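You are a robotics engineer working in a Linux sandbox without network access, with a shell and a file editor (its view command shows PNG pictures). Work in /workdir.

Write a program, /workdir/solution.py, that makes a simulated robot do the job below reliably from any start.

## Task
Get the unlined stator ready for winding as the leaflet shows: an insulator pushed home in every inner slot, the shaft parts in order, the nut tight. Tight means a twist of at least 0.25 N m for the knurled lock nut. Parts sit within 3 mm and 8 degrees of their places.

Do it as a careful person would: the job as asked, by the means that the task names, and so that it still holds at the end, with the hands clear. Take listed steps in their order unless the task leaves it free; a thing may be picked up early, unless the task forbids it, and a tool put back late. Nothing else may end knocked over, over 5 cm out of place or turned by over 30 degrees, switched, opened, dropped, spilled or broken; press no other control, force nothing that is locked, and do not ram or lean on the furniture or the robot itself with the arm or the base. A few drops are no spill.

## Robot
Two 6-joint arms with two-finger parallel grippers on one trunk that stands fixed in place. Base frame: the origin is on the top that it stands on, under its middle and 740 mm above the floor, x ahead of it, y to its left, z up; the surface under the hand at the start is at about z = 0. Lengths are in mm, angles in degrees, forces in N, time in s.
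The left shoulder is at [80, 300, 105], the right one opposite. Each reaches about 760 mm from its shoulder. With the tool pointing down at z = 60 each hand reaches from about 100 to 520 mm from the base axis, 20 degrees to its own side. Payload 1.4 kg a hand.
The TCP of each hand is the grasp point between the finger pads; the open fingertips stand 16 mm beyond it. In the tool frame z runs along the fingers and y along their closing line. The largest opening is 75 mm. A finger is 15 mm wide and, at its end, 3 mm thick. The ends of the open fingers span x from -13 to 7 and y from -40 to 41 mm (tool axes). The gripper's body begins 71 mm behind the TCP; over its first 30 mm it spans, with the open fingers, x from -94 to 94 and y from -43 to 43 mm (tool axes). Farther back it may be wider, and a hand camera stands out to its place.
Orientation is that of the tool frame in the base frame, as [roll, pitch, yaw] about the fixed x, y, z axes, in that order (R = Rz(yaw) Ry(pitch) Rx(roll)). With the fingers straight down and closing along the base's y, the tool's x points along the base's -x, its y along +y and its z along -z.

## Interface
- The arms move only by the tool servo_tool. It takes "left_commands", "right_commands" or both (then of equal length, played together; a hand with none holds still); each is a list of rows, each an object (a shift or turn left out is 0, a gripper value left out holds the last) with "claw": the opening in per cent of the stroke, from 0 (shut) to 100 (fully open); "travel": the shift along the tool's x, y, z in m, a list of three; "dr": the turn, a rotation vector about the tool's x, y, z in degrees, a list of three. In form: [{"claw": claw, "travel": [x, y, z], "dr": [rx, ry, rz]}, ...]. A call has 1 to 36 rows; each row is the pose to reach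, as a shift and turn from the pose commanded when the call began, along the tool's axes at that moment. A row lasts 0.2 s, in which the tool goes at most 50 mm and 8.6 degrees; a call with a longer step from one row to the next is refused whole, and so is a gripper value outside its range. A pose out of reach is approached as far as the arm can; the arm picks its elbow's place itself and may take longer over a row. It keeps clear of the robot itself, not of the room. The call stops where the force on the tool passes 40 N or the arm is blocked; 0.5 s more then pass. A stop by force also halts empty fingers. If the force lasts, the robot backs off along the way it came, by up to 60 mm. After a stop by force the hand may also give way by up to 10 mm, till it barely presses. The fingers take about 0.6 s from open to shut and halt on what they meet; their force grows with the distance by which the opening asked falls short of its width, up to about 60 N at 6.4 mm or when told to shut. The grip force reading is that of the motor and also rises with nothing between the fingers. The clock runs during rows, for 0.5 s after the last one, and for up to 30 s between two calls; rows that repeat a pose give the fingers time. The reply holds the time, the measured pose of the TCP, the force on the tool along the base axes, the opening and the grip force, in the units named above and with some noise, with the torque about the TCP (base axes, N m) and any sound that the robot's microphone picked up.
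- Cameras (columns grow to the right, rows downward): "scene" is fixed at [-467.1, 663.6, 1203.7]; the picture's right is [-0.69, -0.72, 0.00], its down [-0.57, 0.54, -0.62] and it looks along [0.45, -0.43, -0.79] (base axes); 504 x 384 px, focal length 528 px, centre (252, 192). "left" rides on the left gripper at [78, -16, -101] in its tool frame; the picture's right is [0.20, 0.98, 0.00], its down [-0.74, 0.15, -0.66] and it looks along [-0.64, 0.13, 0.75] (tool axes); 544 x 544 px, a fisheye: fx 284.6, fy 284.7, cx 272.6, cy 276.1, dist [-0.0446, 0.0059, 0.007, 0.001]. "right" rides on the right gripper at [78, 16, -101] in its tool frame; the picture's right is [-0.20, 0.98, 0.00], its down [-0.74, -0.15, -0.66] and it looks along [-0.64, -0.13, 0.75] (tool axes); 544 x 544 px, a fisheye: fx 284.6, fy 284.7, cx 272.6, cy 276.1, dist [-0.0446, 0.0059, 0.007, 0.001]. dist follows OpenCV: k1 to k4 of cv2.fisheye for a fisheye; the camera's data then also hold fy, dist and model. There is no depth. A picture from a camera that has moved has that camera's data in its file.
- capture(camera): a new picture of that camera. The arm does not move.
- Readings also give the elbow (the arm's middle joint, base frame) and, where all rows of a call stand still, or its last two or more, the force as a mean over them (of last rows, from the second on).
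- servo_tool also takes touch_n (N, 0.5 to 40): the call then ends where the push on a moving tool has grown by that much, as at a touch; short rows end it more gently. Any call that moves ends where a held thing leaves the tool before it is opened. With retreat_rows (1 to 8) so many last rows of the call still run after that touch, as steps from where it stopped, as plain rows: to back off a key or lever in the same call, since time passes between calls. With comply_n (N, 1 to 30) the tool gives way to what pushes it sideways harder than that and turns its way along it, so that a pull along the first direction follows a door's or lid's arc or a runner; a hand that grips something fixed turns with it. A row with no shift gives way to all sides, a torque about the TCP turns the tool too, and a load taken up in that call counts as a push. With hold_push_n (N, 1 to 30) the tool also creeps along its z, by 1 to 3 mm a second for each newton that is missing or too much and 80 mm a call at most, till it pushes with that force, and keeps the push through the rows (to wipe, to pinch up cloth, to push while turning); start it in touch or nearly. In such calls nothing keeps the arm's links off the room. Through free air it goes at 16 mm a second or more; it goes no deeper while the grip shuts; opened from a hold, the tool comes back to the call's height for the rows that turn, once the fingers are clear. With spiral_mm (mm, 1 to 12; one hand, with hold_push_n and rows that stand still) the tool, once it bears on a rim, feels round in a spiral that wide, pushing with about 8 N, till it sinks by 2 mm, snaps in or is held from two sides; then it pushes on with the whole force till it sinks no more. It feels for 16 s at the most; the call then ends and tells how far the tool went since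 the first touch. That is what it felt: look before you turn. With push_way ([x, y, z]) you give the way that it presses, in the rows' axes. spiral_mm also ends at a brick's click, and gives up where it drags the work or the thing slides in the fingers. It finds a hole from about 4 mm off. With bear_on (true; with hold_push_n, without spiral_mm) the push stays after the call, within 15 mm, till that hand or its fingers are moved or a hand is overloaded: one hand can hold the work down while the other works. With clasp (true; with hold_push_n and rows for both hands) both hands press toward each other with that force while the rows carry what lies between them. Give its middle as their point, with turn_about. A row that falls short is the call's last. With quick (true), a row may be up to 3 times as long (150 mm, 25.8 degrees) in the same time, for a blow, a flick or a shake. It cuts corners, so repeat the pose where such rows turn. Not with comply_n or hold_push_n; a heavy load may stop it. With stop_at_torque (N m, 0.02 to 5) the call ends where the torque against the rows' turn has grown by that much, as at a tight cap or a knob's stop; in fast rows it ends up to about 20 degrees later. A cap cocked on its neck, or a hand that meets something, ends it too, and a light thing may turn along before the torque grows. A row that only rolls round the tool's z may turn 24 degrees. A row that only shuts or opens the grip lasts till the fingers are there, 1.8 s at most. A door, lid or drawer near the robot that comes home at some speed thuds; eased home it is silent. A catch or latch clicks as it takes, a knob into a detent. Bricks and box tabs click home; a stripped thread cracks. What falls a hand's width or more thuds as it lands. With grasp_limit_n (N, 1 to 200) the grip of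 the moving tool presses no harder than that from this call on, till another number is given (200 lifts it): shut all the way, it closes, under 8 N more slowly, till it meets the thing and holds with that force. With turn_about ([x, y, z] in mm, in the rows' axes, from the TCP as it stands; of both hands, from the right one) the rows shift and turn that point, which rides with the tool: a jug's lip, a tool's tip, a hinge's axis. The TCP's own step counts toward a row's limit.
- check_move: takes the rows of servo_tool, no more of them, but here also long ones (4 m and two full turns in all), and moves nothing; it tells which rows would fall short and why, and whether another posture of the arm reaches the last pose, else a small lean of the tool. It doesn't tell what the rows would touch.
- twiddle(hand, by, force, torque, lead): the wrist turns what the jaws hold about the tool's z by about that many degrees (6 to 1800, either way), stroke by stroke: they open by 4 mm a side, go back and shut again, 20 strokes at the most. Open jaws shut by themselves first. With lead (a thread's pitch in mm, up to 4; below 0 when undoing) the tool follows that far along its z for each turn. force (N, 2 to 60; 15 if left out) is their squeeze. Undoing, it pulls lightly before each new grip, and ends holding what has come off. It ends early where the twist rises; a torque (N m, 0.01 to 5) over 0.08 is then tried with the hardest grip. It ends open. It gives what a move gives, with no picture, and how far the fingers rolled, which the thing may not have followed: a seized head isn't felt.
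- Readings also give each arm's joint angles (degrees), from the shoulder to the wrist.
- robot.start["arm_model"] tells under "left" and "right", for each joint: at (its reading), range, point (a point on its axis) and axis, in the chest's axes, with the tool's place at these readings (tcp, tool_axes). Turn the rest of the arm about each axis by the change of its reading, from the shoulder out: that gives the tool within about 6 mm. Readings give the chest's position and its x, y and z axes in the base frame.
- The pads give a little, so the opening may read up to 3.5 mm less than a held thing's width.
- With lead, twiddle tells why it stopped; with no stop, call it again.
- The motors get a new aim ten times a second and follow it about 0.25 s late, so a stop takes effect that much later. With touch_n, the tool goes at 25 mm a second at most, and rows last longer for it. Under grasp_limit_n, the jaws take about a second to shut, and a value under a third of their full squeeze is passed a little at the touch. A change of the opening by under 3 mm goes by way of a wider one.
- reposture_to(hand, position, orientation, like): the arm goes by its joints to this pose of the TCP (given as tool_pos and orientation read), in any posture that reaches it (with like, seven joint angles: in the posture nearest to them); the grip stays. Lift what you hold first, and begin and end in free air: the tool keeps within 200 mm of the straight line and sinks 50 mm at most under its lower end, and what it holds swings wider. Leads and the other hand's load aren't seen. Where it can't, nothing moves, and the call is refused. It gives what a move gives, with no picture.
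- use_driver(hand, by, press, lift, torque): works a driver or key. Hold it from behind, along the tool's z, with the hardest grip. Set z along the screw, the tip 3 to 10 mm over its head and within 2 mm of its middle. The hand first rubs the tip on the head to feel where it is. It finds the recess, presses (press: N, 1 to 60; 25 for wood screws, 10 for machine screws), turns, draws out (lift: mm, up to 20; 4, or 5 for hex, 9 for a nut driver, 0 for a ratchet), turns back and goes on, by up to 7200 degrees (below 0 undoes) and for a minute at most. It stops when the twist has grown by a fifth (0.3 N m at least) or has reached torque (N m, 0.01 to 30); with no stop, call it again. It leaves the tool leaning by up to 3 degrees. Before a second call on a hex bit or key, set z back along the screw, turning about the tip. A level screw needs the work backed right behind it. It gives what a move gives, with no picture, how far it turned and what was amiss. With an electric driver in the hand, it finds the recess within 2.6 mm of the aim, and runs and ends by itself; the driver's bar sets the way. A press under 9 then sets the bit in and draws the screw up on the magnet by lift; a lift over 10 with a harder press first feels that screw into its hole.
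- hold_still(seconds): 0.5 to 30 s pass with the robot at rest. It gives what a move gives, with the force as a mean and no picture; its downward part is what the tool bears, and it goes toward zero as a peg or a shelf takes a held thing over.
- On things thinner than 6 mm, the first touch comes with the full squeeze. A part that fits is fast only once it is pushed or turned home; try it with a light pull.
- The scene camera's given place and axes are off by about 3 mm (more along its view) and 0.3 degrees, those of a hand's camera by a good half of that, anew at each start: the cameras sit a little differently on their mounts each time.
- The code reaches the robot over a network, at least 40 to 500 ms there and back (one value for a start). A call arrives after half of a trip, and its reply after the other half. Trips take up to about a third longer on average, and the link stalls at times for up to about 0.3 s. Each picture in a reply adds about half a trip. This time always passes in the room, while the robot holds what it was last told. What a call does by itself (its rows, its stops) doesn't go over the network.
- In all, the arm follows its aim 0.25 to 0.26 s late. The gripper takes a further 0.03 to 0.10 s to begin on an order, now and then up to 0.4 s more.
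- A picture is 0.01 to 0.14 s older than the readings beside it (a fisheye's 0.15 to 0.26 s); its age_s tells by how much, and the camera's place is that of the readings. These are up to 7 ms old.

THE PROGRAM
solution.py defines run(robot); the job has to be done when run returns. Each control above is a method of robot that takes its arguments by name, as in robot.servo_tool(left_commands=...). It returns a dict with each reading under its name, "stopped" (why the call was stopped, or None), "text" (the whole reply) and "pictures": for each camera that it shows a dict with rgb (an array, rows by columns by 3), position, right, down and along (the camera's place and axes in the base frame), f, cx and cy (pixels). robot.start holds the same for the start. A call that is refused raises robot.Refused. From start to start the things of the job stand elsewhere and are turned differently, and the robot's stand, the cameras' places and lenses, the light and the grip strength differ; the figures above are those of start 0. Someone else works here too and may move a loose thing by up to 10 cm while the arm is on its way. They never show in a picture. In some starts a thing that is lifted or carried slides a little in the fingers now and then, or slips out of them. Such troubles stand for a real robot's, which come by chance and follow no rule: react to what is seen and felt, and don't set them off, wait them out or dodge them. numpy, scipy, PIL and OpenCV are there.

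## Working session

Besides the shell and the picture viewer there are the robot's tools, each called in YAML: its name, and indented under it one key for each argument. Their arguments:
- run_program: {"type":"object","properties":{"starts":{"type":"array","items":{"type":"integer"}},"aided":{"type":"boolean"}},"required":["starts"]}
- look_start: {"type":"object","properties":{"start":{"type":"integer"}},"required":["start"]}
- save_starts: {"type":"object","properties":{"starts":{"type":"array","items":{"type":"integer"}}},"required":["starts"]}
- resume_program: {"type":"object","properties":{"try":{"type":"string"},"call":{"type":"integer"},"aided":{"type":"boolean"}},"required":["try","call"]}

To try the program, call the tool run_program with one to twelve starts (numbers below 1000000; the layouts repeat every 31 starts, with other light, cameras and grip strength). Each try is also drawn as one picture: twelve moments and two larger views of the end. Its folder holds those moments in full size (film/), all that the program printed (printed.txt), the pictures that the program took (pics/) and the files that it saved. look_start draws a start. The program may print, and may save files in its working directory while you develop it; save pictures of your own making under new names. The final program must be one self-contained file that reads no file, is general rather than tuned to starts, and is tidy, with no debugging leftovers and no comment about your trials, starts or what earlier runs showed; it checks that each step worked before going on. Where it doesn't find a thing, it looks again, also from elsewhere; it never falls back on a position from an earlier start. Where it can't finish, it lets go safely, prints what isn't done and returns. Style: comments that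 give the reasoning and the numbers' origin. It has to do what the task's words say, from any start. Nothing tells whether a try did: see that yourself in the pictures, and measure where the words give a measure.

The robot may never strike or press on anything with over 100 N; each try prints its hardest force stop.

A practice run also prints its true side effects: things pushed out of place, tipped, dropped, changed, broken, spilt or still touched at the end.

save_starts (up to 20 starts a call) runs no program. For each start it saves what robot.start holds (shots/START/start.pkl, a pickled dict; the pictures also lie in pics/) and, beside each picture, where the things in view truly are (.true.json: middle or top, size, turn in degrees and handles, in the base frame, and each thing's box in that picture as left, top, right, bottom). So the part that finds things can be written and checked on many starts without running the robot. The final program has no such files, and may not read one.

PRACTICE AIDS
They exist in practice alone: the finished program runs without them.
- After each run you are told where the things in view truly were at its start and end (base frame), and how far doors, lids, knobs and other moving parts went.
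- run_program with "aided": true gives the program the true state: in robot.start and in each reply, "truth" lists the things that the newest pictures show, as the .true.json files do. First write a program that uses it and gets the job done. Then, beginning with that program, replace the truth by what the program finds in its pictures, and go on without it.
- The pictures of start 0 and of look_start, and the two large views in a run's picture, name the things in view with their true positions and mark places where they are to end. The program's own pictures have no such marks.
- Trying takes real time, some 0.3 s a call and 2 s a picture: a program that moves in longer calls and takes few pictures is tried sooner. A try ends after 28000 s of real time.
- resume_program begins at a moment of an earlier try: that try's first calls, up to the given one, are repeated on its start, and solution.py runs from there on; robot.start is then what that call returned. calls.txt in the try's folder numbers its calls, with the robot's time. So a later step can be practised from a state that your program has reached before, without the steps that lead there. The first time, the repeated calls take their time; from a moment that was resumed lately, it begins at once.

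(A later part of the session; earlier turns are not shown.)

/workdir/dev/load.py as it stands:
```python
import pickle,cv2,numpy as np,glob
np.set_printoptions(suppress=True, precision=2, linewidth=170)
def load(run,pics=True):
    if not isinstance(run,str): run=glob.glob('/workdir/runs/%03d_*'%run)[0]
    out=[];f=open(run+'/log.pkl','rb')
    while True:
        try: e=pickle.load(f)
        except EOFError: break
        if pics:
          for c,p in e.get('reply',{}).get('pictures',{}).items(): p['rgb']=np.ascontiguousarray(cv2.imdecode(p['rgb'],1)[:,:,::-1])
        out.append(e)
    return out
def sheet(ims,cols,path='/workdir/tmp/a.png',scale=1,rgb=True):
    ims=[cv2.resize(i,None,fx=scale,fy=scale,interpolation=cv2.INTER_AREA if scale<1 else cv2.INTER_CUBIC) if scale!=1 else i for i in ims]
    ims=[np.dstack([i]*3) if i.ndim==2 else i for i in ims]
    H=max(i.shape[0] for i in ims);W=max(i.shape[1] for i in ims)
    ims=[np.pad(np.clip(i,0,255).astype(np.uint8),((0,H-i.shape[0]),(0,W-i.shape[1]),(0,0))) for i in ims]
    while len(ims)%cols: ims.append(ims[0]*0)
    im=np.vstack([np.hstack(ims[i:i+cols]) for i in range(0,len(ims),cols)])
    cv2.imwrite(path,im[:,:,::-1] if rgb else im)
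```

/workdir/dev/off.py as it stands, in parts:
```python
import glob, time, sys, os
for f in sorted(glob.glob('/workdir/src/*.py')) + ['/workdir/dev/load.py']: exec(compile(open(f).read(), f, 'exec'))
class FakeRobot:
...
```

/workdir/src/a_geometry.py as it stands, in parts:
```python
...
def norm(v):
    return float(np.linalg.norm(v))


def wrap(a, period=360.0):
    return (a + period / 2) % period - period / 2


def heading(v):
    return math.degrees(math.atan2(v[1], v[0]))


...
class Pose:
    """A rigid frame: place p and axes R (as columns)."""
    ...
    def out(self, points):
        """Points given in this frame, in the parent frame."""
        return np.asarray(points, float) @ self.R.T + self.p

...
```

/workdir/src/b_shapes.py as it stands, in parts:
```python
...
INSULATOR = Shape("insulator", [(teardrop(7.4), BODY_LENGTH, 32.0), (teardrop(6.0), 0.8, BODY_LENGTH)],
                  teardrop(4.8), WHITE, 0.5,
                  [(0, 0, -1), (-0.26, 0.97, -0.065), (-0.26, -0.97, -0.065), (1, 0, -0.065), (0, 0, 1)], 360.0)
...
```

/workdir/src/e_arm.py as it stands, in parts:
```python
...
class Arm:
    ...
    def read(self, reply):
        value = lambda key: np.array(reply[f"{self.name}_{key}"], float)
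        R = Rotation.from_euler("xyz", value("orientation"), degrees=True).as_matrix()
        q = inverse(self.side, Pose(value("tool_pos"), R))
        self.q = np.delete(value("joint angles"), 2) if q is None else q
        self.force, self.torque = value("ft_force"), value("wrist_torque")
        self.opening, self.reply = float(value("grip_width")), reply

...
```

```bash
cd /workdir && python3 dev/steps.py 024_start4 024_start8:0:410 024_start12 | cut -c1-300
```

```text
== 024_start4
78 t120 ins [309,260,16] L y0 l0>1 m85 w-1.0 h73(1.2,0.4,-0.3|-2) u-8.9 P-0.5
97 t195 ins [268,345,16] L y0 l0>9 m84 w-0.8 h60(1.1,0.4,-0.2|-2) u-7.0 P-0.4
119 t244 ins [316,371,16] L y0 l0>8 m83 w-0.9 h59(0.2,0.0,-0.5|-2) u-5.5 !ins didn't go into slot 8! h64(0.4,0.2,-0.5|-2) u-5.3 !ins didn't go into slot 8! h63(0.4,0.2,-0.5|-2) u-5.7 !ins didn't go into slot 8! h70(0.5,0.0,-0.4|-2) put[1.0, 1.4, -1.7]
160 t331 ins [288,457,16] L y0 l0>2 m83 w-0.9 h74(1.9,0.5,0.6|-2) u-5.7 P-0.5
178 t367 ins [138,391,16] L y0 l0>7 m85 w-0.5 h60(1.3,0.6,0.3|-1) u-5.9 P-0.2
196 t406 ins [357,142,16] L y0 l5>0 m78 w-1.1 h64(1.3,0.4,-0.5|-3) u-7.8 P-0.3
214 t444 ins [150,-88,28] L y0 l0>11 m85 w-1.1 h56(0.3,0.7,-0.7|-1) u-7.3 P-0.4
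233 t481 ins [148,-123,28] L y0 l0>12 m85 w-0.5 h59(1.5,0.5,1.4|-1) u-7.8 P-0.4
252 t517 ins [158,300,16] L y0 l12>3 m85 w-0.7 h75(0.6,0.6,0.6|-1) u-6.4 P-1.3
271 t555 ins [95,496,16] L y70 l24>5 m89 w+2.1 found !jaws didn't close on ins!
285 t584 ins [269,13,16] L y0 l5>13 m83 w+2.1 found !jaws didn't close on ins!
299 t619 ins [93,495,16] L y0 l0>13 m86 w-0.8 h70(1.6,0.1,0.5|-2) u-7.7 P-0.3
318 t660 ins [163,-241,16] L y180 l34>6 m65 w-0.7 h60(0.3,-0.7,0.6|-0) u-1.4 wig9.0 P-0.9
340 t709 ins [335,-29,16] R y180 l34>8 m79 w-0.5 h62(-0.4,0.1,1.7|-0) u-9.7 P-3.0 INSP !ins in slot 8 didn't feel ! P-0.7
376 t788 ins [308,-184,26] R y-90 l33>10 m90 w-1.4 h70(-0.9,2.4,0.5|3) !right arm can't reach that! h72(-1.6,3.3,0.7|5) !right arm can't reach that! h77(-1.6,3.6,0.7|5) !right arm can't reach that! h78(-0.7,3.2,0.6|5) !something is in right hand! h78(-0.9,2.8,0.6|4) put[-0.2, -1.4, -0.8]
416 t862 ins [276,7,16] L y0 l0>10 m85 !something is in left hand'!
425 t886 ins [280,6,16] L y0 l5>10 m83 !something is in left hand'!
433 t903 ins [280,6,16] L y-13 l0>10 m84 !something is in left hand'!
441 t920 ins [280,6,16] L y13 l0>10 m84 !something is in left hand'!
449 t937 ins [280,6,16] L y0 l10>10 m83 w+2.5 found !jaws didn't close on ins!
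466 t976 ins [204,-31,6] LY R y74 l44>bench[250, -16] m77 w-1.7 h47(-1.4,-0.9,-1.5|-5) put[0.5, 0.4, 1.7]
487 t1029 ins [252,-12,16] L y0 l0>10 m13 found
496 t1050 ins [282,11,16] L y0 l5>10 m82 w+3.4 found !jaws didn't close on ins!
512 t1090 ins [282,10,16] L y-13 l0>10 m82 w+3.9 found !jaws didn't close on ins!
526 t1122 ins [282,10,16] L y13 l0>10 m84 w+3.2 found !jaws didn't close on ins!
539 t1152 ins [283,8,16] L y0 l10>10 m83 w+3.8 found !jaws didn't close on ins!
553 t1183 ins [283,8,16] L y13 l5>10 m84 w+3.7 found !jaws didn't close on ins!
566 t1213 ins [284,7,16] L y-13 l5>10 m84 w+3.2 found !jaws didn't close on ins!
579 t1240 ins [268,19,11] LY L y-90 l86>bench[184, 579]L m81 w-0.9 h87(1.6,1.0,0.7|3) put[0.2, 0.3, 0.2]
593 t1275 ins [168,580,11] LY L y180 l44>bench[72, 594] m82 w-1.0 h45(2.7,0.2,1.2|-3) put[-0.4, -0.4, 1.1]
612 t1321 ins [68,592,16] L y0 l0>10 m86 w-0.8 h61(1.0,0.4,1.3|-2) u-6.9 P-0.6
631 t1363 ins [158,25,23] LY L y179 l86>bench[288, 4]L m40 found
639 t1387 ins [278,1,16] L y-13 l33>4 m89 w-0.7 h71(0.2,0.7,-1.0|1) u-5.4 P-3.8 INSP !ins in slot 4 didn't feel ! P-0.7 P-2.7 INSP !ins in slot 4 didn't feel ! P-3.6 INSP !ins in slot 4 didn't feel ! P-0.9 P-3.1 INSP !ins in slot 4 didn't feel ! P-2.9 INSP !ins in slot 4 didn't feel ! P-0.9 !right a
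END ['line 1 of the slots', 'push the insulators home', 'put on the red hub guard', 'put on the brass spacer', 'put on the green index plate', 'put on
== 024_start8
78 t106 ins [202,442,16] L y-13 l12>3 m84 w-0.4 h74(-1.8,0.6,-0.1|-0) u-8.5 P-1.3
96 t173 ins [234,311,28] L y0 l0>2 m83 w-0.7 h69(0.8,0.3,0.2|-2) u-7.5 P0.2
114 t205 ins [327,341,16] L y0 l10>0 m80 w-0.8 h52(1.9,-0.1,-0.1|-4) u-4.1 wig9.3 P0.0
137 t248 ins [233,278,28] L y-13 l12>8 m83 w-0.1 h61(-0.7,0.8,-1.3|1) u-5.0 wig9.5 P-0.9
158 t290 ins [224,-212,28] R y0 l0>6 m74 w-1.0 h75(-0.0,-0.2,0.4|-2) u-4.8 wig12.9 P0.2
181 t344 ins [374,-276,16] R y0 l0>12 m79 w+0.2 h49(1.1,-0.1,-0.4|0) u-5.4 P-0.6
203 t386 ins [221,-143,28] R y-13 l0>7 m64 w-0.5 h67(-0.8,-0.1,-1.1|-0) u-9.9 P-0.1
223 t425 ins [154,-1,16] R y0 l10>5 m83 w-0.9 h55(-1.1,-0.0,0.5|-0) u-3.5 wig11.2 P-0.3
246 t468 ins [182,36,16] R y13 l12>11 m83 w-0.1 h56(2.0,0.4,0.2|-2) u-8.4 P-1.5
267 t510 ins [225,-384,16] R y180 l34>10 m65 w-0.6 h55(-1.1,0.1,2.1|-0) u-4.7 wig7.7 P-0.1
286 t545 ins [291,-188,16] R y70 l24>9 m84 w-0.4 h51(-1.9,-0.3,-0.2|-0) u-3.0 wig8.2 P-2.9 INSP !ins in slot 9 didn't feel ! P-1.1 P-1.3
328 t627 ins [164,230,16] L y180 l10>bench[298, 484] m80 w-0.5 h66(0.4,-0.2,-0.5|-1) put[-0.6, 0.1, -0.3]
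341 t658 ins [299,480,16] L y0 l10>13 m84 w-0.7 h46(-0.2,-0.2,0.2|-3) u-4.2 wig8.8 P0.1
360 t697 ins [304,146,16] L y-109 l12>bench[304, 482] m85 w-1.0 h64(0.6,0.4,-1.4|0) put[-0.8, -0.8, -0.6]
372 t722 ins [299,479,16] L y0 l10>1 m85 w-0.6 h54(1.8,0.3,0.5|-3) u-4.6 wig9.8 P-0.1
392 t761 ins [185,171,6] LY L y74 l44>bench[296, 478] m79 !something is in left hand'!
401 t781 ins [186,172,6] LY R y74 l44>bench[372, -182] m74 !right arm stopped: right h!
406 t795 ins [186,174,6] LY L y74 l44>bench[296, 478]
408 t798 ins [186,174,6] LY R y74 l44>bench[372, -182] m76 !right arm stopped: right h!
== 024_start12
78 t112 ins [136,238,16] L y0 l24>2 !left arm stopped: left han!
80 t160 ins [392,134,16] L y-13 l24>7 m86 w-0.6 h69(-1.2,0.3,0.7|-1) u-7.6 P-1.5
101 t205 ins [416,92,16] L y0 l24>2 m87 w+2.2 found !jaws didn't close on ins!
116 t246 ins [150,-148,16] R y0 l12>10 m86 w+1.8 h50(-1.2,-0.6,0.2|-0) u-6.8 P-1.4
136 t292 ins [235,-371,28] R y0 l5>0 m79 w-0.5 h64(0.8,-0.7,1.4|-0) u-5.8 P-0.2
155 t327 ins [233,-303,28] R y0 l0>5 m75 w-0.4 h72(-1.8,-1.2,-0.2|2) u-3.6 wig8.1 P-0.3
174 t365 ins [234,-336,28] R y0 l0>11 m76 w-0.8 h56(-0.6,-0.4,-0.4|-1) u-5.8 !ins didn't go into slot 11! h54(-0.3,-0.5,-0.6|-2) u-6.7 P-0.2
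201 t414 ins [382,47,16] R y180 l34>6 m79 w-0.4 h53(-1.2,1.1,0.9|0) u-5.3 P1.3
221 t452 ins [302,-473,16] R y-69 l24>13 m84 w-0.7 h67(-1.6,0.7,-1.2|0) u-8.2 P-2.6 INSP !ins in slot 13 didn't feel! P-1.0 P-2.0
261 t537 ins [275,176,16] L y180 l34>4 m71 w-0.2 h52(-1.1,0.4,1.6|1) u-5.4 P1.2
282 t580 ins [157,-54,16] R y180 l34>8 m80 w-0.6 h64(-0.6,0.8,-0.0|3) u-4.3 wig5.4 !ins didn't go into slot 8! h70(-0.2,1.0,-0.0|2) u-4.4 wig6.0 !ins didn't go into slot 8! h66(0.2,0.9,0.5|1) u-4.3 wig6.5 !ins didn't go into slot 8! h47(0.2,1.3,0.7|1) put[-0.4, -1.0, 0.2]
331 t671 ins [314,205,16] R y180 l34>9 m82 w+2.0 found !jaws didn't close on ins!
349 t708 ins [140,87,16] R y0 l5>12 m85 w-0.7 h58(-0.2,-0.8,-0.1|0) u-7.9 P-0.2
370 t751 ins [313,206,16] R y180 l34>9 m81 w-0.5 h68(-0.3,1.0,1.5|2) u-3.9 wig7.7 P-2.9 INSP !ins in slot 9 didn't feel ! P-0.8 P0.7 P-1.0
420 t844 ins [416,91,16] L y180 l34>3 m72 w-0.1 h60(0.7,0.4,1.4|-1) u-8.0 P1.0
444 t891 ins [136,238,16] L y0 l33>2 m84 w-0.5 h72(-2.0,0.3,-0.4|0) u-3.7 wig13.0 P-2.3
467 t938 ins [304,-239,6] LY R y-105 l86>bench[154, 78]L m71 w-0.9 h45(-0.8,0.4,0.0|2) put[-0.4, -1.0, -0.7]
481 t973 ins [140,87,6] LY L y74 l44>bench[140, 92] m65 !something is in left hand'!
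492 t1004 ins [142,87,6] LY L y74 l44>bench[140, 92] m65 w-0.9 h90(-1.4,-2.8,-0.4|-2) put[0.6, 0.4, 0.0]
513 t1052 ins [141,88,16] R y0 l5>1 m83 w-1.0 h70(-0.2,-0.4,-0.8|-0) u-4.8 wig9.7 P-0.2 INSP !no ins is to be seen! P-0.9 P-0.8 INSP P-0.8
680 t1362 ins [289,-393,16] R y180 l34>9 m56 w+1.7 h62(-1.7,0.7,3.3|1) u-5.8 !ins didn't go into slot 9! h66(-1.8,0.7,3.4|1) u-4.0 wig9.0 P0.6 INSP P-0.6 P0.2 !no ins is within reach! !right arm stopped: right h! !no ins is within reach!
END ['line 1 of the slots', 'push the insulators home', 'put on the red hub guard', 'put on the brass spacer', 'put on the green index plate', 'put on
```

```bash
cd /workdir && export OMP_NUM_THREADS=1; python3 - <<'E'
exec(open('dev/load.py').read())
for run,ns in (('024_start0',(119,)),('024_start5',(100,)),('024_start6',(83,612,613))):
    L=[e for e in load('runs/'+run,False) if e['call'] in('servo_tool','capture')]
    S=[e for e in L if e['call']=='servo_tool']
    for i,e in enumerate(S):
        if any(n-1<=e['n']<=n+2 for n in ns):
            name='left' if 'left_commands' in e['args'] else 'right'; r=e['reply']; rows=e['args'][name+'_commands']
            print(run,e['n'],len(rows),'claw',round(rows[-1]['claw']*.75,1),e['args'].get('grasp_limit_n'),'dt',round(r['time']-S[i-1]['reply']['time'],1),r[name+'_grip_width'],r[name+'_grip_force'],np.array(rows[0]['travel'])*1000)
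import collections
for run in ('024_start0','024_start5','024_start6','024_start3'):
    S=[e for e in load('runs/'+run,False) if e['call']=='servo_tool']; o=[]
    for i,e in enumerate(S[:-1]):
        if e['args'].get('grasp_limit_n'):
            name='left' if 'left_commands' in e['args'] else 'right'; r=e['reply']
            o.append('%.1f:%.1f/%.0f>%.1f'%(r['time']-S[i-1]['reply']['time'],r[name+'_grip_width'],r[name+'_grip_force'],S[i+1]['reply'][name+'_grip_width']))
    print(run,' '.join(o[:40]))
E
```

```text
024_start0 118 10 claw 28.8 None dt 2.6 29.0 0.0 [ -3.41  -1.32 -16.3 ]
024_start0 119 1 claw 0.0 25 dt 1.0 16.8 0.0 [-1.98 -0.16 -4.03]
024_start0 120 1 claw 28.8 None dt 1.3 28.2 0.1 [0.58 0.19 0.58]
024_start0 121 4 claw 28.8 None dt 1.4 28.2 0.1 [ -1.85  -1.09 -10.15]
024_start5 99 1 claw 0.0 25 dt 1.1 16.5 0.1 [-0.97 -0.24 -4.63]
024_start5 100 5 claw 0.0 None dt 1.8 13.7 21.1 [ 0.58 -0.67 -9.11]
024_start5 101 36 claw 0.0 None dt 8.4 13.7 20.9 [  4.19  -0.46 -21.2 ]
024_start5 102 4 claw 0.0 None dt 1.6 13.7 21.0 [-20.63  11.08  -2.4 ]
024_start6 82 10 claw 28.8 None dt 2.7 28.5 0.1 [  2.23  -0.93 -16.75]
024_start6 83 1 claw 0.0 25 dt 0.9 16.5 0.1 [ 0.42 -0.77 -4.23]
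024_start6 84 5 claw 0.0 None dt 1.6 13.9 22.4 [ 1.51 -0.76 -8.92]
024_start6 85 12 claw 0.0 None dt 3.2 13.9 22.1 [  2.14 -13.48 -22.53]
024_start6 611 8 claw 0.0 None dt 2.3 35.0 11.6 [-0.34  1.24 -0.21]
024_start6 612 1 claw 48.0 None dt 1.4 48.0 0.0 [-7.49  0.34 -7.42]
024_start6 613 27 claw 48.0 None dt 6.1 48.0 0.1 [ 4.42 -2.41  5.52]
024_start6 614 1 claw 0.0 15 dt 0.9 38.9 0.0 [-1.87 -0.75 -3.72]
024_start6 615 1 claw 48.0 None dt 1.4 48.1 0.2 [-0.78  0.15 -0.17]
024_start0 1.4:13.7/23>13.7 0.9:14.7/8>13.9 1.0:16.8/0>28.2 1.3:14.1/22>14.1 1.2:13.9/23>13.8 1.3:13.9/23>13.9 1.4:14.3/23>14.3 0.9:14.5/7>13.9 0.9:14.2/7>13.9 1.3:14.0/23>13.9 0.9:14.5/8>14.2 1.3:14.3/23>14.2 0.9:22.7/6>21.9
024_start5 1.6:13.8/23>13.8 1.1:16.5/0>13.7 1.5:14.4/22>14.3 1.1:24.0/0>22.1 1.7:14.1/22>14.1 1.6:14.0/22>14.0 1.7:13.9/22>13.9 1.5:14.1/22>14.1 1.2:14.5/11>14.1 1.6:14.2/23>14.2 1.2:14.5/11>14.2 1.5:13.9/22>13.9 1.1:33.6/0>31.8 1.6:22.3/21>22.3 1.4:14.2/23>14.1 1.2:22.7/8>22.5 1.6:13.9/21>13.9 1.5:22.5/22>22.5 1.1:17.2/0>28.9 1.5:22.3/23>22.2 1.6:14.2/21>14.2 1.6:13.7/20>13.7
024_start6 0.9:16.5/0>13.9 1.3:14.0/22>14.0 1.3:13.9/22>13.9 1.4:14.1/22>14.1 1.4:14.0/22>14.0 1.0:14.4/11>13.8 1.4:14.3/21>14.2 1.3:13.8/24>13.8 1.3:14.0/23>14.0 1.0:22.5/5>21.9 1.3:14.0/23>13.9 1.3:14.1/22>14.1 1.4:22.0/22>22.0 1.4:13.8/23>13.8 0.9:50.1/9>49.4 1.4:23.4/36>23.4 1.3:52.1/37>52.1 1.4:29.2/36>29.2 1.3:34.6/36>34.6 1.0:36.1/0>35.8 1.4:35.2/12>35.5 1.4:35.6/11>35.6 1.4:35.3/18>35.1 1.4:35.0/13>35.0 0.9:38.9/0>48.1
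024_start3 1.4:13.8/26>13.8 1.4:13.8/25>13.8 1.3:13.8/26>13.8 1.3:14.2/26>14.1 1.2:14.0/24>13.9 1.2:13.9/25>13.9 1.3:14.0/26>14.0 1.3:13.8/25>13.8 1.3:14.1/25>14.1 1.3:13.8/25>13.8 1.3:14.5/25>14.2 1.3:14.3/25>14.2 1.3:21.8/26>21.8 1.5:13.9/25>13.9 1.3:22.1/22>22.1
```

```bash
cd /workdir && export OMP_NUM_THREADS=1; cat > dev/truth.py <<'E'
import sys
exec(open('/workdir/dev/load.py').read())
# changes in the true state: run[:lo:hi]
pat,*rng=sys.argv[1].split(':'); lo,hi=(int(rng[0]),int(rng[1])) if rng else (0,99999)
L=load('/workdir/runs/'+pat,False); known=[]
for e in L:
    T=e.get('reply',{}).get('truth')
    if not T: continue
    if len(sys.argv)>2 and e['n']==int(sys.argv[2]): print(T)
    new=[]
    for t in T:
        p=np.array(t.get('middle',t.get('top',[0,0,0])),float); name=t.get('name',t.get('thing','?'))
        if not any(n==name and np.linalg.norm(p-q)<2.5 for n,q in known):
            known.append((name,p)); new.append('%s%s/%s'%(name.split()[-1][:3],p.round().astype(int).tolist(),t.get('turn',t.get('turned',''))))
    if new and lo<=e['n']<=hi: print(e['n'],' '.join(new).replace(', ',','))
E
python3 dev/truth.py 024_start4:0:0 0 | cut -c1-700; python3 dev/truth.py 024_start4:130:660
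```

```text
[{'name': 'slot insulator', 'centre': [97.0, 496.0, 16.0], 'size': [23.0, 15.0, 32.0], 'yaw': 69.0, 'tilt': 0, 'foot_top_z': [0.0, 32.0]}, {'name': 'slot insulator', 'centre': [290.0, 457.0, 16.0], 'size': [23.0, 15.0, 32.0], 'yaw': 110.0, 'tilt': 0, 'foot_top_z': [0.0, 32.0]}, {'name': 'slot insulator', 'centre': [140.0, 392.0, 16.0], 'size': [23.0, 15.0, 32.0], 'yaw': -8.0, 'tilt': 0, 'foot_top_z': [0.0, 32.0]}, {'name': 'slot insulator', 'centre': [316.0, 371.0, 16.0], 'size': [23.0, 15.0, 32.0], 'yaw': 128.0, 'tilt': 0, 'foot_top_z': [0.0, 32.0]}, {'name': 'slot insulator', 'centre': [269.0, 345.0, 16.0], 'size': [23.0, 15.0, 32.0], 'yaw': 103.0, 'tilt': 0, 'foot_top_z': [0.0, 32.0]}, {'
0 ins[0,0,0]/ gua[0,0,0]/ spa[0,0,0]/
```

```bash
cd /workdir && export OMP_NUM_THREADS=1; sed -i "s/t.get('middle',t.get('top',\[0,0,0\]))/t.get('centre',t.get('top',[0,0,0]))/; s/t.get('turn',t.get('turned',''))/'%d,t%d'%(t.get('yaw',0),t.get('tilt',0))/" dev/truth.py; python3 dev/truth.py 024_start4:130:660 | grep -v '^[0-9]* ins\[[0-9-]*,[0-9-]*,1[0-9][0-9]\][^ ]*$' | cut -c1-150
```

```text
132 ins[199,111,91]/-137,t2
154 ins[265,12,47]/4,t0
156 ins[266,13,26]/4,t2
157 ins[266,13,16]/4,t2
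165 ins[287,456,16]/112,t0
166 ins[290,458,39]/112,t0
171 ins[255,181,99]/67,t9
172 ins[255,181,90]/67,t1
173 ins[255,182,86]/67,t1
174 ins[255,182,73]/64,t0
183 ins[142,392,41]/-8,t1
190 ins[190,130,90]/-167,t1
191 ins[190,130,86]/-166,t1
192 ins[190,130,73]/-167,t0
201 ins[357,141,38]/-56,t1
206 ins[279,150,99]/12,t8
208 ins[280,150,88]/13,t3
209 ins[280,150,84]/13,t3
210 ins[280,150,73]/13,t0
220 ins[151,-90,46]/-5,t1
225 ins[254,95,98]/-64,t9
227 ins[255,99,88]/-63,t1
228 ins[255,98,84]/-63,t1
229 ins[255,98,73]/-64,t0
239 ins[149,-126,54]/-4,t0
244 ins[269,108,99]/-39,t10
245 ins[272,109,98]/-39,t10
246 ins[271,111,87]/-39,t1
247 ins[271,111,83]/-39,t1
248 ins[271,112,73]/-39,t0
258 ins[161,302,40]/53,t1
264 ins[234,187,99]/91,t10
265 ins[235,186,90]/90,t0
266 ins[235,186,83]/91,t1
267 ins[236,186,73]/89,t0
304 ins[94,494,16]/70,t1
305 ins[95,498,40]/70,t1
312 ins[280,129,88]/-12,t2
313 ins[280,129,82]/-12,t2
314 ins[280,129,73]/-13,t0
325 ins[164,-240,33]/94,t0
330 ins[183,151,98]/168,t11
333 ins[189,151,94]/168,t1
334 ins[190,151,87]/168,t2
336 ins[190,151,73]/166,t0
348 ins[334,-30,37]/164,t0
353 ins[196,109,96]/-142,t11
354 ins[192,109,98]/-142,t11
356 ins[198,112,85]/-143,t0
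358 ins[198,112,73]/-143,t0
383 ins[310,-183,51]/-2,t0
400 ins[275,8,48]/31,t0
403 ins[266,18,16]/5,t0 ins[275,16,48]/31,t1
405 ins[275,19,48]/31,t1
408 ins[266,21,16]/4,t0
409 ins[275,20,72]/32,t2
412 ins[278,7,26]/31,t4
413 ins[277,6,16]/32,t4
438 ins[263,19,16]/7,t0
455 ins[261,18,18]/16,t18
456 ins[257,17,18]/19,t26
457 ins[259,15,18]/9,t32 ins[278,9,16]/34,t2
459 ins[255,20,31]/13,t33
462 ins[296,49,95]/-70,t26
464 ins[231,59,83]/10,t39
476 ins[205,-28,10]/10,t87
477 ins[203,-31,24]/10,t86
478 ins[251,-17,31]/-105,t1
480 ins[249,-16,16]/-104,t5
481 ins[260,-25,16]/-34,t2
482 ins[261,-23,18]/-34,t2
483 ins[263,-22,21]/-34,t2
485 ins[263,-23,16]/-34,t2
486 ins[280,12,16]/32,t0
489 ins[266,-9,57]/-130,t43
493 ins[270,30,95]/-65,t27
495 ins[208,49,80]/6,t37
497 ins[255,18,57]/27,t38
501 ins[256,18,22]/24,t49
503 ins[259,14,24]/21,t50
505 ins[257,17,44]/20,t50
510 ins[231,67,94]/6,t48
513 ins[258,24,69]/11,t56
514 ins[260,21,69]/11,t56
515 ins[257,22,27]/12,t56
517 ins[260,18,26]/12,t56
519 ins[259,21,45]/11,t56
527 ins[254,14,69]/37,t57
528 ins[256,12,69]/37,t57
529 ins[257,11,26]/36,t57
530 ins[260,8,26]/35,t57
532 ins[258,9,45]/35,t57
540 ins[257,15,65]/30,t47
542 ins[257,14,22]/30,t47
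544 ins[261,11,22]/30,t47
546 ins[259,12,43]/30,t47
554 ins[257,8,66]/42,t53
557 ins[262,5,23]/40,t53 ins[283,9,16]/42,t1
558 ins[258,9,23]/40,t53
570 ins[263,13,24]/22,t54
572 ins[268,20,11]/27,t86
583 ins[266,-25,16]/-34,t0
584 ins[270,-27,16]/-36,t0
585 ins[268,16,29]/-17,t90 ins[278,3,16]/45,t5
586 ins[165,578,37]/-169,t89
588 ins[168,578,17]/89,t90
590 ins[170,578,11]/95,t90
603 ins[171,579,29]/-170,t86
604 ins[72,589,41]/30,t2
606 ins[71,588,16]/30,t2
607 ins[71,589,20]/31,t2
617 ins[71,593,38]/30,t0
625 ins[234,94,89]/-89,t3
626 ins[234,94,86]/-89,t2
627 ins[234,94,73]/-91,t0
645 ins[279,3,36]/44,t1
652 ins[215,181,90]/112,t2
653 ins[215,182,86]/113,t2
654 ins[215,182,73]/116,t0
```

```bash
cd /workdir && grep -n -E "found|STEP n=(2[5-9]|3|4[01])" runs/024_start4/printed.txt | cut -c1-150 | head -24; sed -n '/STEP n=376/,/STEP n=416/p' runs/024_start4/printed.txt | cut -c1-140 | head -40; python3 - <<'E'
import pickle,numpy as np
for n in (271,285,299,318,376):
    st=pickle.load(open('/workdir/runs/024_start4/state_%d.pkl'%n,'rb'))
    print(n,[np.round(p[0][:2]).astype(int).tolist() for i,p,f,k in st['things'] if i==5],sorted(st['lined']))
E
```

```text
142:STEP n=252 t=517 insulator [158.5 299.9  15.6] up left yaw 0 lean 12 -> 3
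157:STEP n=271 t=555 insulator [ 94.7 496.   15.6] up left yaw 70 lean 24 -> 5
163:    284 found insulator [ 93.3 494.9  15.6] 1.0 0.0 0.86
166:STEP n=285 t=584 insulator [269.   13.4  15.6] up left yaw 0 lean 5 -> 13
172:    298 found insulator [157.5  24.8  23.4] 0.06 12.0 0.55
175:STEP n=299 t=619 insulator [ 93.3 494.9  15.6] up left yaw 0 lean 0 -> 13
190:STEP n=318 t=660 insulator [ 163.4 -241.3   15.6] up left yaw 180 lean 34 -> 6
208:STEP n=340 t=709 insulator [334.7 -29.3  15.6] up right yaw 180 lean 34 -> 8
234:STEP n=376 t=788 insulator [ 308.3 -183.6   25.6] up right yaw -90 lean 33 -> 10
271:STEP n=416 t=862 insulator [275.8   6.6  15.6] up left yaw 0 lean 0 -> 10
320:    465 found insulator [435.   41.6   5.9] 0.06 0.0 0.48
342:    496 found insulator [282.1  10.7  15.6] 1.0 0.0 0.76
351:    511 found insulator [281.8  10.   15.6] 1.0 0.0 0.76
360:    525 found insulator [281.7   9.9  15.6] 1.0 0.0 0.77
368:    538 found insulator [282.9   8.3  15.6] 1.0 0.0 0.78
377:    552 found insulator [282.7   8.2  15.6] 1.0 0.0 0.75
385:    565 found insulator [284.2   6.6  15.6] 1.0 0.0 0.78
393:    578 found insulator [268.4  18.7  11.4] 0.06 0.0 0.83
440:    639 found insulator [278.5   0.7  15.6] 1.0 0.0 0.66
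STEP n=376 t=788 insulator [ 308.3 -183.6   25.6] up right yaw -90 lean 33 -> 10
    379 match 0.9
    379 close look True [-0.  -0.2  0.   0.   0.  -2.8]
    380 settle 1.65 [-0.1 -0.1  0.2  0.1  0.1 -0.2] [-0.1 -0.2 -0.2 -0.1  0.1  0. ]
    381 settle 0.57 [ 0.1 -0.  -0.   0.1 -0.   0.2] [-0.1 -0.2 -0.1 -0.1  0.1 -0.1]
    382 width 22.2 23.6
    386 lock 10 [-0.9  0.3  1. ]
    388 lock 11 [ 0.1 -0.1  0.9]
    388 prior [-0.1  0.8  0.5  0.1  0.1 -0.1]
    388 in hand 0.7 [-0.9  2.4  0.5  2.9  0.1 -0.1]
the right arm can't reach that far
    388 MISHAP the right arm can't reach that far
    391 lock 11 [ 0.3 -0.1  0.9]
    393 lock 11 [-0.1  0.2  1. ]
    393 prior [-0.9  2.4  0.5  2.9  0.1 -0.1]
    393 in hand 0.72 [-1.6  3.3  0.7  5.4  0.1 -0.1]
the right arm can't reach that far
    393 MISHAP the right arm can't reach that far
    396 lock 11 [ 0.5 -0.1  1. ]
    398 lock 11 [-0.2  0.1  0.9]
    398 prior [-1.6  3.3  0.7  5.4  0.1 -0.1]
    398 in hand 0.77 [-1.6  3.6  0.7  5.4  0.1 -0.1]
the right arm can't reach that far
    398 MISHAP the right arm can't reach that far
    402 prior [-1.6  3.6  0.7  5.4  0.1 -0.1]
    402 in hand 0.78 [-0.7  3.2  0.6  4.6  0.1 -0.1]
    403 settle 23.13 [ 0.2  1.9  0.7 -0.7  3.7 -0. ] [-0.1 -0.2 -0.1 -0.1  0.1 -0. ]
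    404 settle 23.46 [ 0.1  1.7  0.5 -0.1  4.3 -0.2] [ 0.   0.9  0.3 -0.5  1.  -0. ]
    405 settle 23.46 [ 0.   1.4  0.9 -0.4  4.4 -0.2] [ 0.1  1.   0.6 -0.5  1.  -0.1]
    406 settle 23.43 [ 0.1  1.5  0.5  0.1  4.7 -0. ] [ 0.1  1.   1.  -0.8  1.  -0.3]
    407 settle 23.83 [-0.1  1.5  0.6  0.2  4.5  0. ] [ 0.2  1.   1.  -0.7  1.  -0.3]
something is in the right hand's way
    407 MISHAP something is in the right hand's way
    411 prior [-0.7  3.2  0.6  4.6  0.1 -0.1]
    411 in hand 0.78 [-0.9  2.8  0.6  3.9  0.1 -0.1]
    412 settle 1.51 [ 0.1  0.5 -0.4  0.3 -0.1 -0. ] [-0.1 -0.2 -0.1 -0.1  0.1 -0. ]
    413 put down [-0.2 -1.4 -0.8 -0.1 -0.2  0.1]
STEP n=416 t=862 insulator [275.8   6.6  15.6] up left yaw 0 lean 0 -> 10
271 [[207, -14], [163, -237], [96, 500], [313, -184], [331, -28], [273, 13]] [0, 1, 2, 3, 7, 9, 11, 12]
285 [[207, -14], [163, -237], [313, -184], [331, -28], [273, 13], [95, 499]] [0, 1, 2, 3, 7, 9, 11, 12]
299 [[207, -14], [163, -237], [313, -184], [331, -28], [95, 499], [174, 25]] [0, 1, 2, 3, 7, 9, 11, 12]
318 [[207, -14], [163, -237], [313, -184], [331, -28], [174, 25]] [0, 1, 2, 3, 7, 9, 11, 12, 13]
376 [[207, -14], [313, -184], [174, 25]] [0, 1, 2, 3, 6, 7, 8, 9, 11, 12, 13]
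```

```bash
cd /workdir && export OMP_NUM_THREADS=1; python3 dev/truth.py 024_start12:195:800 | grep -v '^[0-9]* ins\[[0-9-]*,[0-9-]*,1[0-9][0-9]\][^ ]*$' | cut -c1-110 | awk '{printf "%s | ", $0} END{print ""}'; sed -n '/STEP n=370/,/STEP n=420/p' runs/024_start12/printed.txt | cut -c1-140 | head -40
```

```text
197 ins[304,-152,73]/-65,t0 | 209 ins[381,47,36]/-178,t1 | 214 ins[236,-97,99]/165,t11 | 215 ins[240,-99,89]/164,t1 | 216 ins[240,-99,86]/164,t1 | 217 ins[240,-100,73]/168,t0 | 227 ins[302,-473,38]/121,t0 | 234 ins[330,-121,89]/-11,t1 | 235 ins[330,-121,85]/-11,t0 | 236 ins[330,-121,73]/-14,t0 | 267 ins[276,177,16]/140,t1 | 268 ins[277,176,41]/139,t1 | 273 ins[264,-63,97]/112,t13 | 276 ins[266,-68,90]/112,t2 | 277 ins[266,-68,87]/112,t1 | 278 ins[266,-68,73]/116,t0 | 289 ins[159,-58,16]/-152,t0 | 290 ins[160,-57,41]/-152,t1 | 297 ins[249,-138,91]/-142,t3 | 324 ins[138,85,43]/-176,t1 | 326 ins[141,86,21]/-177,t1 | 327 ins[138,87,23]/-176,t1 | 328 ins[138,87,16]/-176,t1 | 356 ins[138,90,35]/-177,t1 | 357 ins[317,-118,223]/-26,t18 | 362 ins[323,-138,97]/-40,t12 | 363 ins[322,-140,99]/-40,t12 | 364 ins[320,-139,87]/-40,t1 | 365 ins[320,-139,84]/-40,t1 | 366 ins[320,-139,73]/-40,t0 | 379 ins[313,205,40]/-85,t1 | 386 ins[264,-152,92]/-115,t1 | 387 ins[264,-152,88]/-113,t0 | 389 ins[264,-152,73]/-115,t0 | 393 ins[267,-150,99]/-116,t3 | 404 ins[264,-94,96]/-39,t37 | 405 ins[265,-107,85]/-13,t86 | 429 ins[413,90,37]/90,t3 | 434 ins[285,-61,94]/92,t12 | 437 ins[285,-61,99]/92,t11 | 438 ins[285,-65,86]/91,t2 | 440 ins[284,-65,73]/91,t0 | 451 ins[138,237,41]/30,t1 | 460 ins[305,-73,94]/64,t0 | 461 ins[305,-69,84]/67,t1 | 463 ins[305,-69,73]/64,t0 | 474 ins[305,-239,30]/101,t85 | 475 ins[138,88,37]/-108,t85 | 478 ins[140,85,7]/-108,t84 | 491 ins[140,88,6]/-112,t86 | 502 ins[141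,89,21]/-111,t86 | 504 ins[142,92,36]/92,t1 | 506 ins[141,94,16]/92,t1 | 507 ins[141,92,19]/91,t1 | 510 ins[140,89,16]/91,t1 | 511 ins[142,87,16]/91,t1 | 519 ins[143,89,35]/91,t0 | 524 ins[321,-81,98]/35,t11 | 528 ins[320,-82,91]/35,t1 | 529 ins[321,-82,87]/41,t1 | 531 ins[321,-82,73]/38,t0 | 686 ins[289,-392,41]/117,t1 | 701 ins[259,-156,99]/-114,t12 | 
STEP n=370 t=751 insulator [313.  206.5  15.6] up right yaw 180 lean 34 -> 9
    372 match 0.81
    372 close look True [-1.   1.5  0.   0.   0.  -2.8]
    374 settle 3.27 [-0.1  0.2 -0.8  0.3  0.  -0. ] [ 0.1 -0.2  0.4 -0.4 -0.1  0.2]
    375 settle 1.82 [ 0.  -0.1  0.5 -0.3 -0.  -0. ] [ 0.  -0.1 -0.1 -0.2 -0.1  0.2]
    376 settle 1.82 [-0.1 -0.1 -0.1  0.  -0.  -0.3] [ 0.  -0.1  0.2 -0.4 -0.1  0.2]
    377 settle 0.9 [-0.  -0.3  0.7 -0.6 -0.2  0.2] [-0.  -0.2  0.1 -0.4 -0.1  0.1]
    378 width 14.3 14.8
    381 lock 9 [-0.5 -0.8  0.2]
    383 lock 6 [-0.7 -1.   0.4]
    383 prior [ 0.8 -0.1  0.8 -0.2  0.2 -0.2]
    383 in hand 0.68 [-0.3  1.   1.5 -0.2  1.7 -0.2]
    384 settle 1.84 [-0.   0.3  0.1 -0.   0.2  0.1] [-0.  -0.2  0.3 -0.5 -0.1  0.1]
    385 settle 1.14 [ 0.1  0.4 -0.2  0.  -0.1  0. ] [-0.  -0.   0.3 -0.5 -0.   0.2]
    386 upright [-3.7  1.3 -3.9  0.1  0.9  0. ]
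    387 wiggled 7.68
    388 down [-4.3  2.  -7.9  0.4  1.  -0.1]
    392 pushed [ 5.3 -0.9 -0.1] left -2.87
    399 inspect 3 [[-0.5 -0.8 -0.3]
 [-0.6  0.  -0.1]
 [-1.  -0.4  0. ]]
    399 cuffs [[ 7.3  2.7  1.4  1.3  7.7  8.7  9.3  8.9  1.7  1.1  9.2  8.9  6.8  7.3]
 [ 1.   8.  -1.  -1.   1.5  2.5  1.5  2.5 15.5 -1.   2.5  1.   1.   1.5]]
the insulator in slot 9 didn't feel home
    399 MISHAP the insulator in slot 9 didn't feel home
    401 lock 13 [-0.4  0.1  0.6]
    403 lock 13 [-0.3 -0.   0.5]
    405 pushed [-1.5 -5.6  0.8] left -0.76
    408 lock 10 [-0.8 -0.3  0.1]
    410 lock 9 [-1.2 -0.3  0.4]
    412 pushed [-0.1  0.2 -0.8] left 0.73
    415 lock 14 [-0.1 -0.3  0.4]
    417 lock 13 [-0.2 -0.4  0.1]
    419 pushed [-1.1 -0.1  0.8] left -1.02
STEP n=420 t=844 insulator [416.4  91.   15.6] up left yaw 180 lean 34 -> 3
```

```bash
cd /workdir && export OMP_NUM_THREADS=1; cat > dev/inhand.py <<'E'
import sys,re
exec(open('/workdir/dev/load.py').read())
src=''.join(open(f).read() for f in sorted(glob.glob('/workdir/src/*.py')))
log=lambda *a:None
exec(src)
np.set_printoptions(suppress=True, precision=1, linewidth=200)
import collections
G=collections.defaultdict(list)
for pat in sys.argv[1:]:
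  for d in sorted(glob.glob('/workdir/runs/'+pat)):
    steps=[(int(m[1]),int(m[2]),int(m[3]),m[4]) for m in re.finditer(r'STEP n=(\d+) .* yaw (-?\d+) lean (-?\d+) -> (.*)',open(d+'/printed.txt').read())]
    L=load(d,False); T={e['n']:e['reply'].get('truth') for e in L if 'reply' in e}
    prior=None
    for e in L:
        if e['call']=='note' and e['shape']==5 and e['tag'] in('prior','hand','pick') and T.get(e['n']):
            P=Pose(*e['pose']); c=P.out(INSULATOR.middle)
            ts=[t for t in T[e['n']] if 'insul' in t['name']]
            t=min(ts,key=lambda t:norm(t['centre']-c))
            if norm(t['centre']-c)>9 or P.R[2,2]<.9: continue
            st=[s for s in steps if s[0]<=e['n']][-1]
            if e['tag']!='pick' and 'bench' in st[3]: continue
            err=np.r_[P.R.T@(c-t['centre']),wrap(heading(P.R[:,0])-t['yaw'])]
            kind='y0' if abs(st[1])<20 else 'flip' if abs(st[1])>160 else 'side'
            if kind=='y0' and st[2]>=12: kind='y0neg'
            G[e['tag'],kind].append(err)
            if kind=='flip' and e['tag']!='pick': print(d[-7:],e['n'],e['tag'],err,t['tilt'],end=' | ' if e['tag']=='prior' else '\n')
for k in sorted(G): a=np.array(G[k]); print(k,len(a),a.mean(0),a.std(0),abs(a).max(0))
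E
python3 dev/inhand.py '024_*'
```

```text
_start0 291 prior [-1.4  0.8 -1.   1.4] 0 | _start0 291 hand [-1.9  0.5  0.2  1.4] 0
start12 213 prior [-1.2 -1.4 -1.5  2.4] 1 | start12 213 hand [-1.9 -0.3 -0.1  2.4] 1
start12 272 prior [-0.7 -0.7 -0.7  3.2] 1 | start12 272 hand [-1.6 -0.4  1.   3.2] 1
start12 294 prior [-2.4 -0.  -1.4  1. ] 0 | start12 294 hand [-3.3  0.7 -0.7  1. ] 0
start12 305 prior [-4.1  0.2 -0.9 -1.6] 4 | start12 305 hand [-4.   0.3 -0.9 -1.6] 4
start12 316 prior [-3.5  0.8 -0.6 -1.7] 3 | start12 316 hand [-3.5  0.8 -0.1 -1.7] 3
start12 325 prior [-1.8 -0.5 -0.1 -3.7] 1 | start12 325 hand [-1.8 -0.2  0.1 -3.7] 1
start12 383 prior [-4.8 -0.4 -1.3 -0.4] 1 | start12 383 hand [-5.4  0.7 -0.6 -0.4] 1
start12 433 prior [ 1.1 -1.3 -0.7 -1.8] 3 | start12 433 hand [ 0.6 -0.4  0.6 -1.8] 3
start12 690 prior [-3.2  0.5 -1.5 -2.4] 1 | start12 690 hand [-4.2  1.1  0.4 -2.4] 1
start12 700 prior [-4.3  0.1  0.3 -2.6] 1 | start12 700 hand [-4.4  0.1  0.3 -2.6] 1
_start3 295 prior [-2.8  0.9 -2.   1.3] 0 | _start3 295 hand [-3.6  0.6 -0.6  1.3] 0
_start3 316 prior [-2.7  0.1  0.2 -2.9] 0 | _start3 316 hand [-2.9  0.1  0.5 -2.9] 0
_start4 329 prior [-3.5  1.8 -0.7 -0.7] 0 | _start4 329 hand [-3.5  1.2 -0.7 -0.7] 0
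_start4 352 prior [-1.4  2.  -1.   0.9] 1 | _start4 352 hand [-1.9  2.2  0.2  0.9] 1
_start5 146 prior [-4.1 -0.2 -1.1 -0.6] 0 | _start5 146 hand [-4.7 -0.6 -0.1 -0.6] 0
_start5 307 prior [-1.8  1.3 -1.8  5.1] 1 | _start5 307 hand [-2.1  1.5 -0.9  5.1] 1
_start5 330 prior [ 0.7 -0.6 -0.4  0.7] 1 | _start5 330 hand [-0.  -0.6  1.   0.7] 1
_start6 253 prior [-0.7 -0.  -1.3  1.3] 1 | _start6 253 hand [-1.6  0.5 -0.6  1.3] 1
_start6 294 prior [-3.1  0.6 -1.2 -1.8] 1 | _start6 294 hand [-3.5  0.8 -0.2 -1.8] 1
_start8 277 prior [-2.7  1.8 -2.   4.4] 0 | _start8 277 hand [-3.6  2.1  0.   4.4] 0
('hand', 'flip') 21 [-2.8  0.5 -0.1  0.1] [1.5 0.8 0.6 2.4] [5.4 2.2 1.  5.1]
('hand', 'side') 15 [-0.7  1.  -1.9  0.3] [0.9 1.  0.6 1.6] [2.3 3.6 2.6 3.6]
('hand', 'y0') 61 [ 1.4  0.3 -1.4  0.7] [0.9 1.1 0.7 2.6] [3.3 3.3 2.8 5.4]
('hand', 'y0neg') 22 [ 0.2  0.6 -1.8  1.2] [0.9 1.1 0.7 2. ] [1.9 2.9 3.3 4. ]
('pick', 'flip') 19 [-2.3 -0.1 -0.4  0.2] [1.5 0.8 0.  1.2] [5.3 1.9 0.4 3. ]
('pick', 'side') 27 [ 0.7 -0.3 -0.4 -0.2] [1.4 1.2 0.  1.1] [3.  2.7 0.4 3. ]
('pick', 'y0') 67 [ 1.1 -0.3 -0.4  0.3] [0.9 1.  0.  1.7] [3.2 2.7 0.4 3.6]
('pick', 'y0neg') 20 [ 0.1  0.1 -0.4 -0.2] [0.9 1.2 0.  1.4] [2.  2.6 0.4 2.6]
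('prior', 'flip') 21 [-2.3  0.3 -1.   0.1] [1.6 0.9 0.6 2.4] [4.8 2.  2.  5.1]
('prior', 'side') 15 [-0.1  1.  -1.9  0.3] [1.  1.1 0.6 1.6] [1.9 4.1 2.6 3.6]
('prior', 'y0') 61 [ 1.2  0.3 -1.3  0.7] [1.1 1.1 0.6 2.6] [3.3 3.1 2.7 5.4]
('prior', 'y0neg') 22 [ 1.   0.3 -1.6  1.2] [1.4 1.2 0.6 2. ] [3.9 2.7 3.2 4. ]
```

```bash
cd /workdir && sed -n '/STEP n=392/,/STEP n=401/p' runs/024_start8/printed.txt | cut -c1-140; sed -n '/STEP n=481/,/STEP n=513/p' runs/024_start12/printed.txt | cut -c1-140; sed -n '/STEP n=563/,/n=700/p' runs/024_start6/printed.txt | head -40 | cut -c1-140
```

```text
STEP n=392 t=761 insulator [185.2 171.1   5.9] lying left yaw 74 lean 44 -> ('bench', array([296.2, 477.8,  -0.8]), 'up')
    394 match 0.79
    394 close look True [ 1.2  0.7  0.  -0.  -0.   0.8]
    396 settle 2.79 [-0.3  0.1  0.6 -1.4 -0.  -0.3] [-0.  -0.4  0.1 -0.1  0.1 -0. ]
    397 settle 2.42 [ 0.1  0.3  0.4 -0.5 -0.   0.3] [-0.2 -0.4  0.4 -0.9  0.1 -0.2]
    398 settle 3.35 [-0.3  0.4  0.2 -1.4 -0.2 -0.3] [-0.1 -0.1  0.6 -1.   0.1 -0. ]
    399 settle 3.26 [ 0.7  0.2  0.5 -0.9  0.2  0.9] [-0.3  0.1  0.8 -1.  -0.  -0.2]
    400 settle 4.26 [ 0.1  0.6  0.3 -1.6  0.1  0.3] [ 0.1  0.2  1.  -1.   0.1  0.3]
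something is in the left hand's way
    400 MISHAP something is in the left hand's way
STEP n=401 t=781 insulator [186.4 171.6   5.9] lying right yaw 74 lean 44 -> ('bench', array([ 372.2, -182.2,   -0.8]), 'up')
STEP n=481 t=973 insulator [139.6  87.    5.9] lying left yaw 74 lean 44 -> ('bench', array([140. ,  92.4,  -0.8]), 'up')
    485 match 0.65
    485 close look True [ 2.3  0.7  0.  -0.   0.   1.2]
    487 settle 3.55 [-0.3  0.2  0.7 -0.9 -0.1  0.3] [ 0.  -0.3 -0.1 -0.  -0.2  0.1]
    488 settle 3.6 [ 0.4  1.   0.1 -0.6 -0.   0.5] [-0.1 -0.2  0.3 -0.6 -0.2  0.3]
    489 settle 3.13 [ 0.2  0.4  0.6 -1.   0.3 -0.4] [ 0.1  0.3  0.4 -0.9 -0.2  0.6]
    490 settle 3.07 [-0.5  0.4  0.4 -1.  -0.4  0.5] [ 0.2  0.6  0.8 -1.  -0.1  0.4]
    491 settle 4.24 [-0.2  0.5  0.7 -2.  -0.   0.2] [-0.1  0.8  1.  -1.  -0.3  0.7]
something is in the left hand's way
    491 MISHAP something is in the left hand's way
STEP n=492 t=1004 insulator [141.7  87.4   5.9] lying left yaw 74 lean 44 -> ('bench', array([140. ,  92.4,  -0.8]), 'up')
    494 match 0.65
    494 close look True [ 0.2  1.1  0.   0.  -0.  -2.4]
    496 settle 3.74 [ 0.3  0.6  0.4 -0.5 -0.   0.7] [ 0.  -0.3 -0.1 -0.  -0.2  0.1]
    497 settle 3.13 [ 0.   0.4  0.4 -0.6 -0.1  0.1] [ 0.2  0.   0.1 -0.4 -0.2  0.5]
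    498 settle 3.19 [ 0.2  0.8  0.3 -0.8  0.1  0.7] [ 0.2  0.3  0.4 -0.7 -0.2  0.6]
    499 settle 2.24 [-0.2  0.2  0.4 -1.1 -0.2  0.1] [ 0.4  0.7  0.6 -1.  -0.2  1. ]
    500 settle 2.52 [-0.1  0.   0.7 -1.4  0.1  0.3] [ 0.2  0.8  0.8 -1.  -0.3  1. ]
    501 width 22.3 23.19
    505 prior [-1.2 -3.  -0.4  0.2  0.6  0. ]
    505 in hand 0.9 [-1.4 -2.8 -0.4 -1.5  1.1  0. ]
    506 settle 9.49 [-0.2 -1.4 -1.2  1.  -0.1 -1.1] [ 0.2  0.9  1.  -1.  -0.2  1. ]
    507 settle 5.47 [-0.1 -0.5 -0.9  1.  -0.  -0.5] [ 0.   0.   0.3 -0.4 -0.3  0.3]
    508 settle 3.77 [ 0.5 -0.8 -0.2  0.9  0.2  0.3] [-0.  -0.2 -0.3  0.2 -0.3  0. ]
    509 settle 1.82 [-0.4 -0.5 -0.   0.3 -0.1 -0.3] [ 0.3 -0.7 -0.4  0.7 -0.2  0.2]
    510 put down [ 0.6  0.4  0.   0.1 -0.2 -0.2]
STEP n=513 t=1052 insulator [140.6  88.4  15.6] up right yaw 0 lean 5 -> 1
STEP n=563 t=1147 lock nut [ 359.2 -325.3    7. ] up right yaw 0 lean 20 -> None
    565 match 0.81
    565 close look True [ 0.2 -0.6  0.   0.   0.   0. ]
    567 settle 1.16 [ 0.2  0.1  0.2 -0.2  0.3  0. ] [-0.2 -0.1 -0.2 -0.3 -0.2 -0.1]
    568 width 34.6 36.0
    571 lock 11 [0.1 0.2 0.4]
    571 prior [-0.8 -0.  -1.5 -0.   0.3 -0.2]
    571 in hand 0.4 [-0.1  0.  -0.6 -0.  -0.2 -0.2]
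    572 settle 2.06 [ 0.1  0.  -0.5  0.5  0.2  0.3] [-0.1 -0.1 -0.2 -0.3 -0.1 -0.1]
    573 settle 0.97 [-0.   0.  -0.2  0.2 -0.1  0. ] [-0.  -0.  -0.5 -0.1 -0.1  0.1]
    576 nut started 110.8 -1.22 lifted 0.57
    581 lock 11 [-0.2 -0.6  0.3]
    582 settle 0.68 [-0.1  0.1 -0.  -0.1 -0.3 -0. ] [-0.  -0.  -0.5 -0.  -0.1  0.1]
    585 wind 9 False 0.09 0.08 [0.  0.8 1.3] 35.8
    586 wind 18 False 0.11 0.08 [0.7 0.5 1.5] 35.8
    587 wind 24 False 0.11 0.08 [0.3 0.3 0.9] 35.8
    591 wind 9 False 0.09 0.11 [0.1 0.5 1.6] 35.5
    592 wind 18 False 0.12 0.1 [0.4 0.4 1.5] 35.5
    593 wind 24 False 0.06 0.11 [0.5 0.3 1.1] 35.5
    597 wind 9 False 0.09 0.1 [0.3 1.3 1.3] 35.6
    598 wind 18 False 0.13 0.09 [1.1 0.5 1.4] 35.6
    599 wind 24 False 0.08 0.1 [1.  0.1 0.7] 35.6
    603 wind 9 False 0.09 0.09 [0.  0.9 2.7] 35.1
    604 wind 18 False 0.11 0.09 [0.8 0.5 2.8] 35.1
    605 wind 24 False 0.03 0.09 [0.5 0.3 2.3] 35.0
    609 wind 9 False 0.1 0.09 [0.  0.4 2. ] 35.0
    610 wind 18 False 0.11 0.09 [0.2 0.4 1.9] 35.0
    611 wind 24 False 0.09 0.1 [0.3 0.  1.3] 35.0
the nut isn't on the shaft
    615 MISHAP the nut isn't on the shaft
    622 inspect 3 [[ 0.4 -0.5 -0.4]
 [-0.  -0.4 -0.2]
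 [-0.2  0.1 -0.2]]
no lock nut is to be seen
    677 MISHAP no lock nut is to be seen
    683 inspect 3 [[ 0.   0.  -0.4]
 [-0.3  0.3 -0.3]
 [ 0.3 -0.6 -0.3]]
no lock nut is within reach
    793 MISHAP no lock nut is within reach
```

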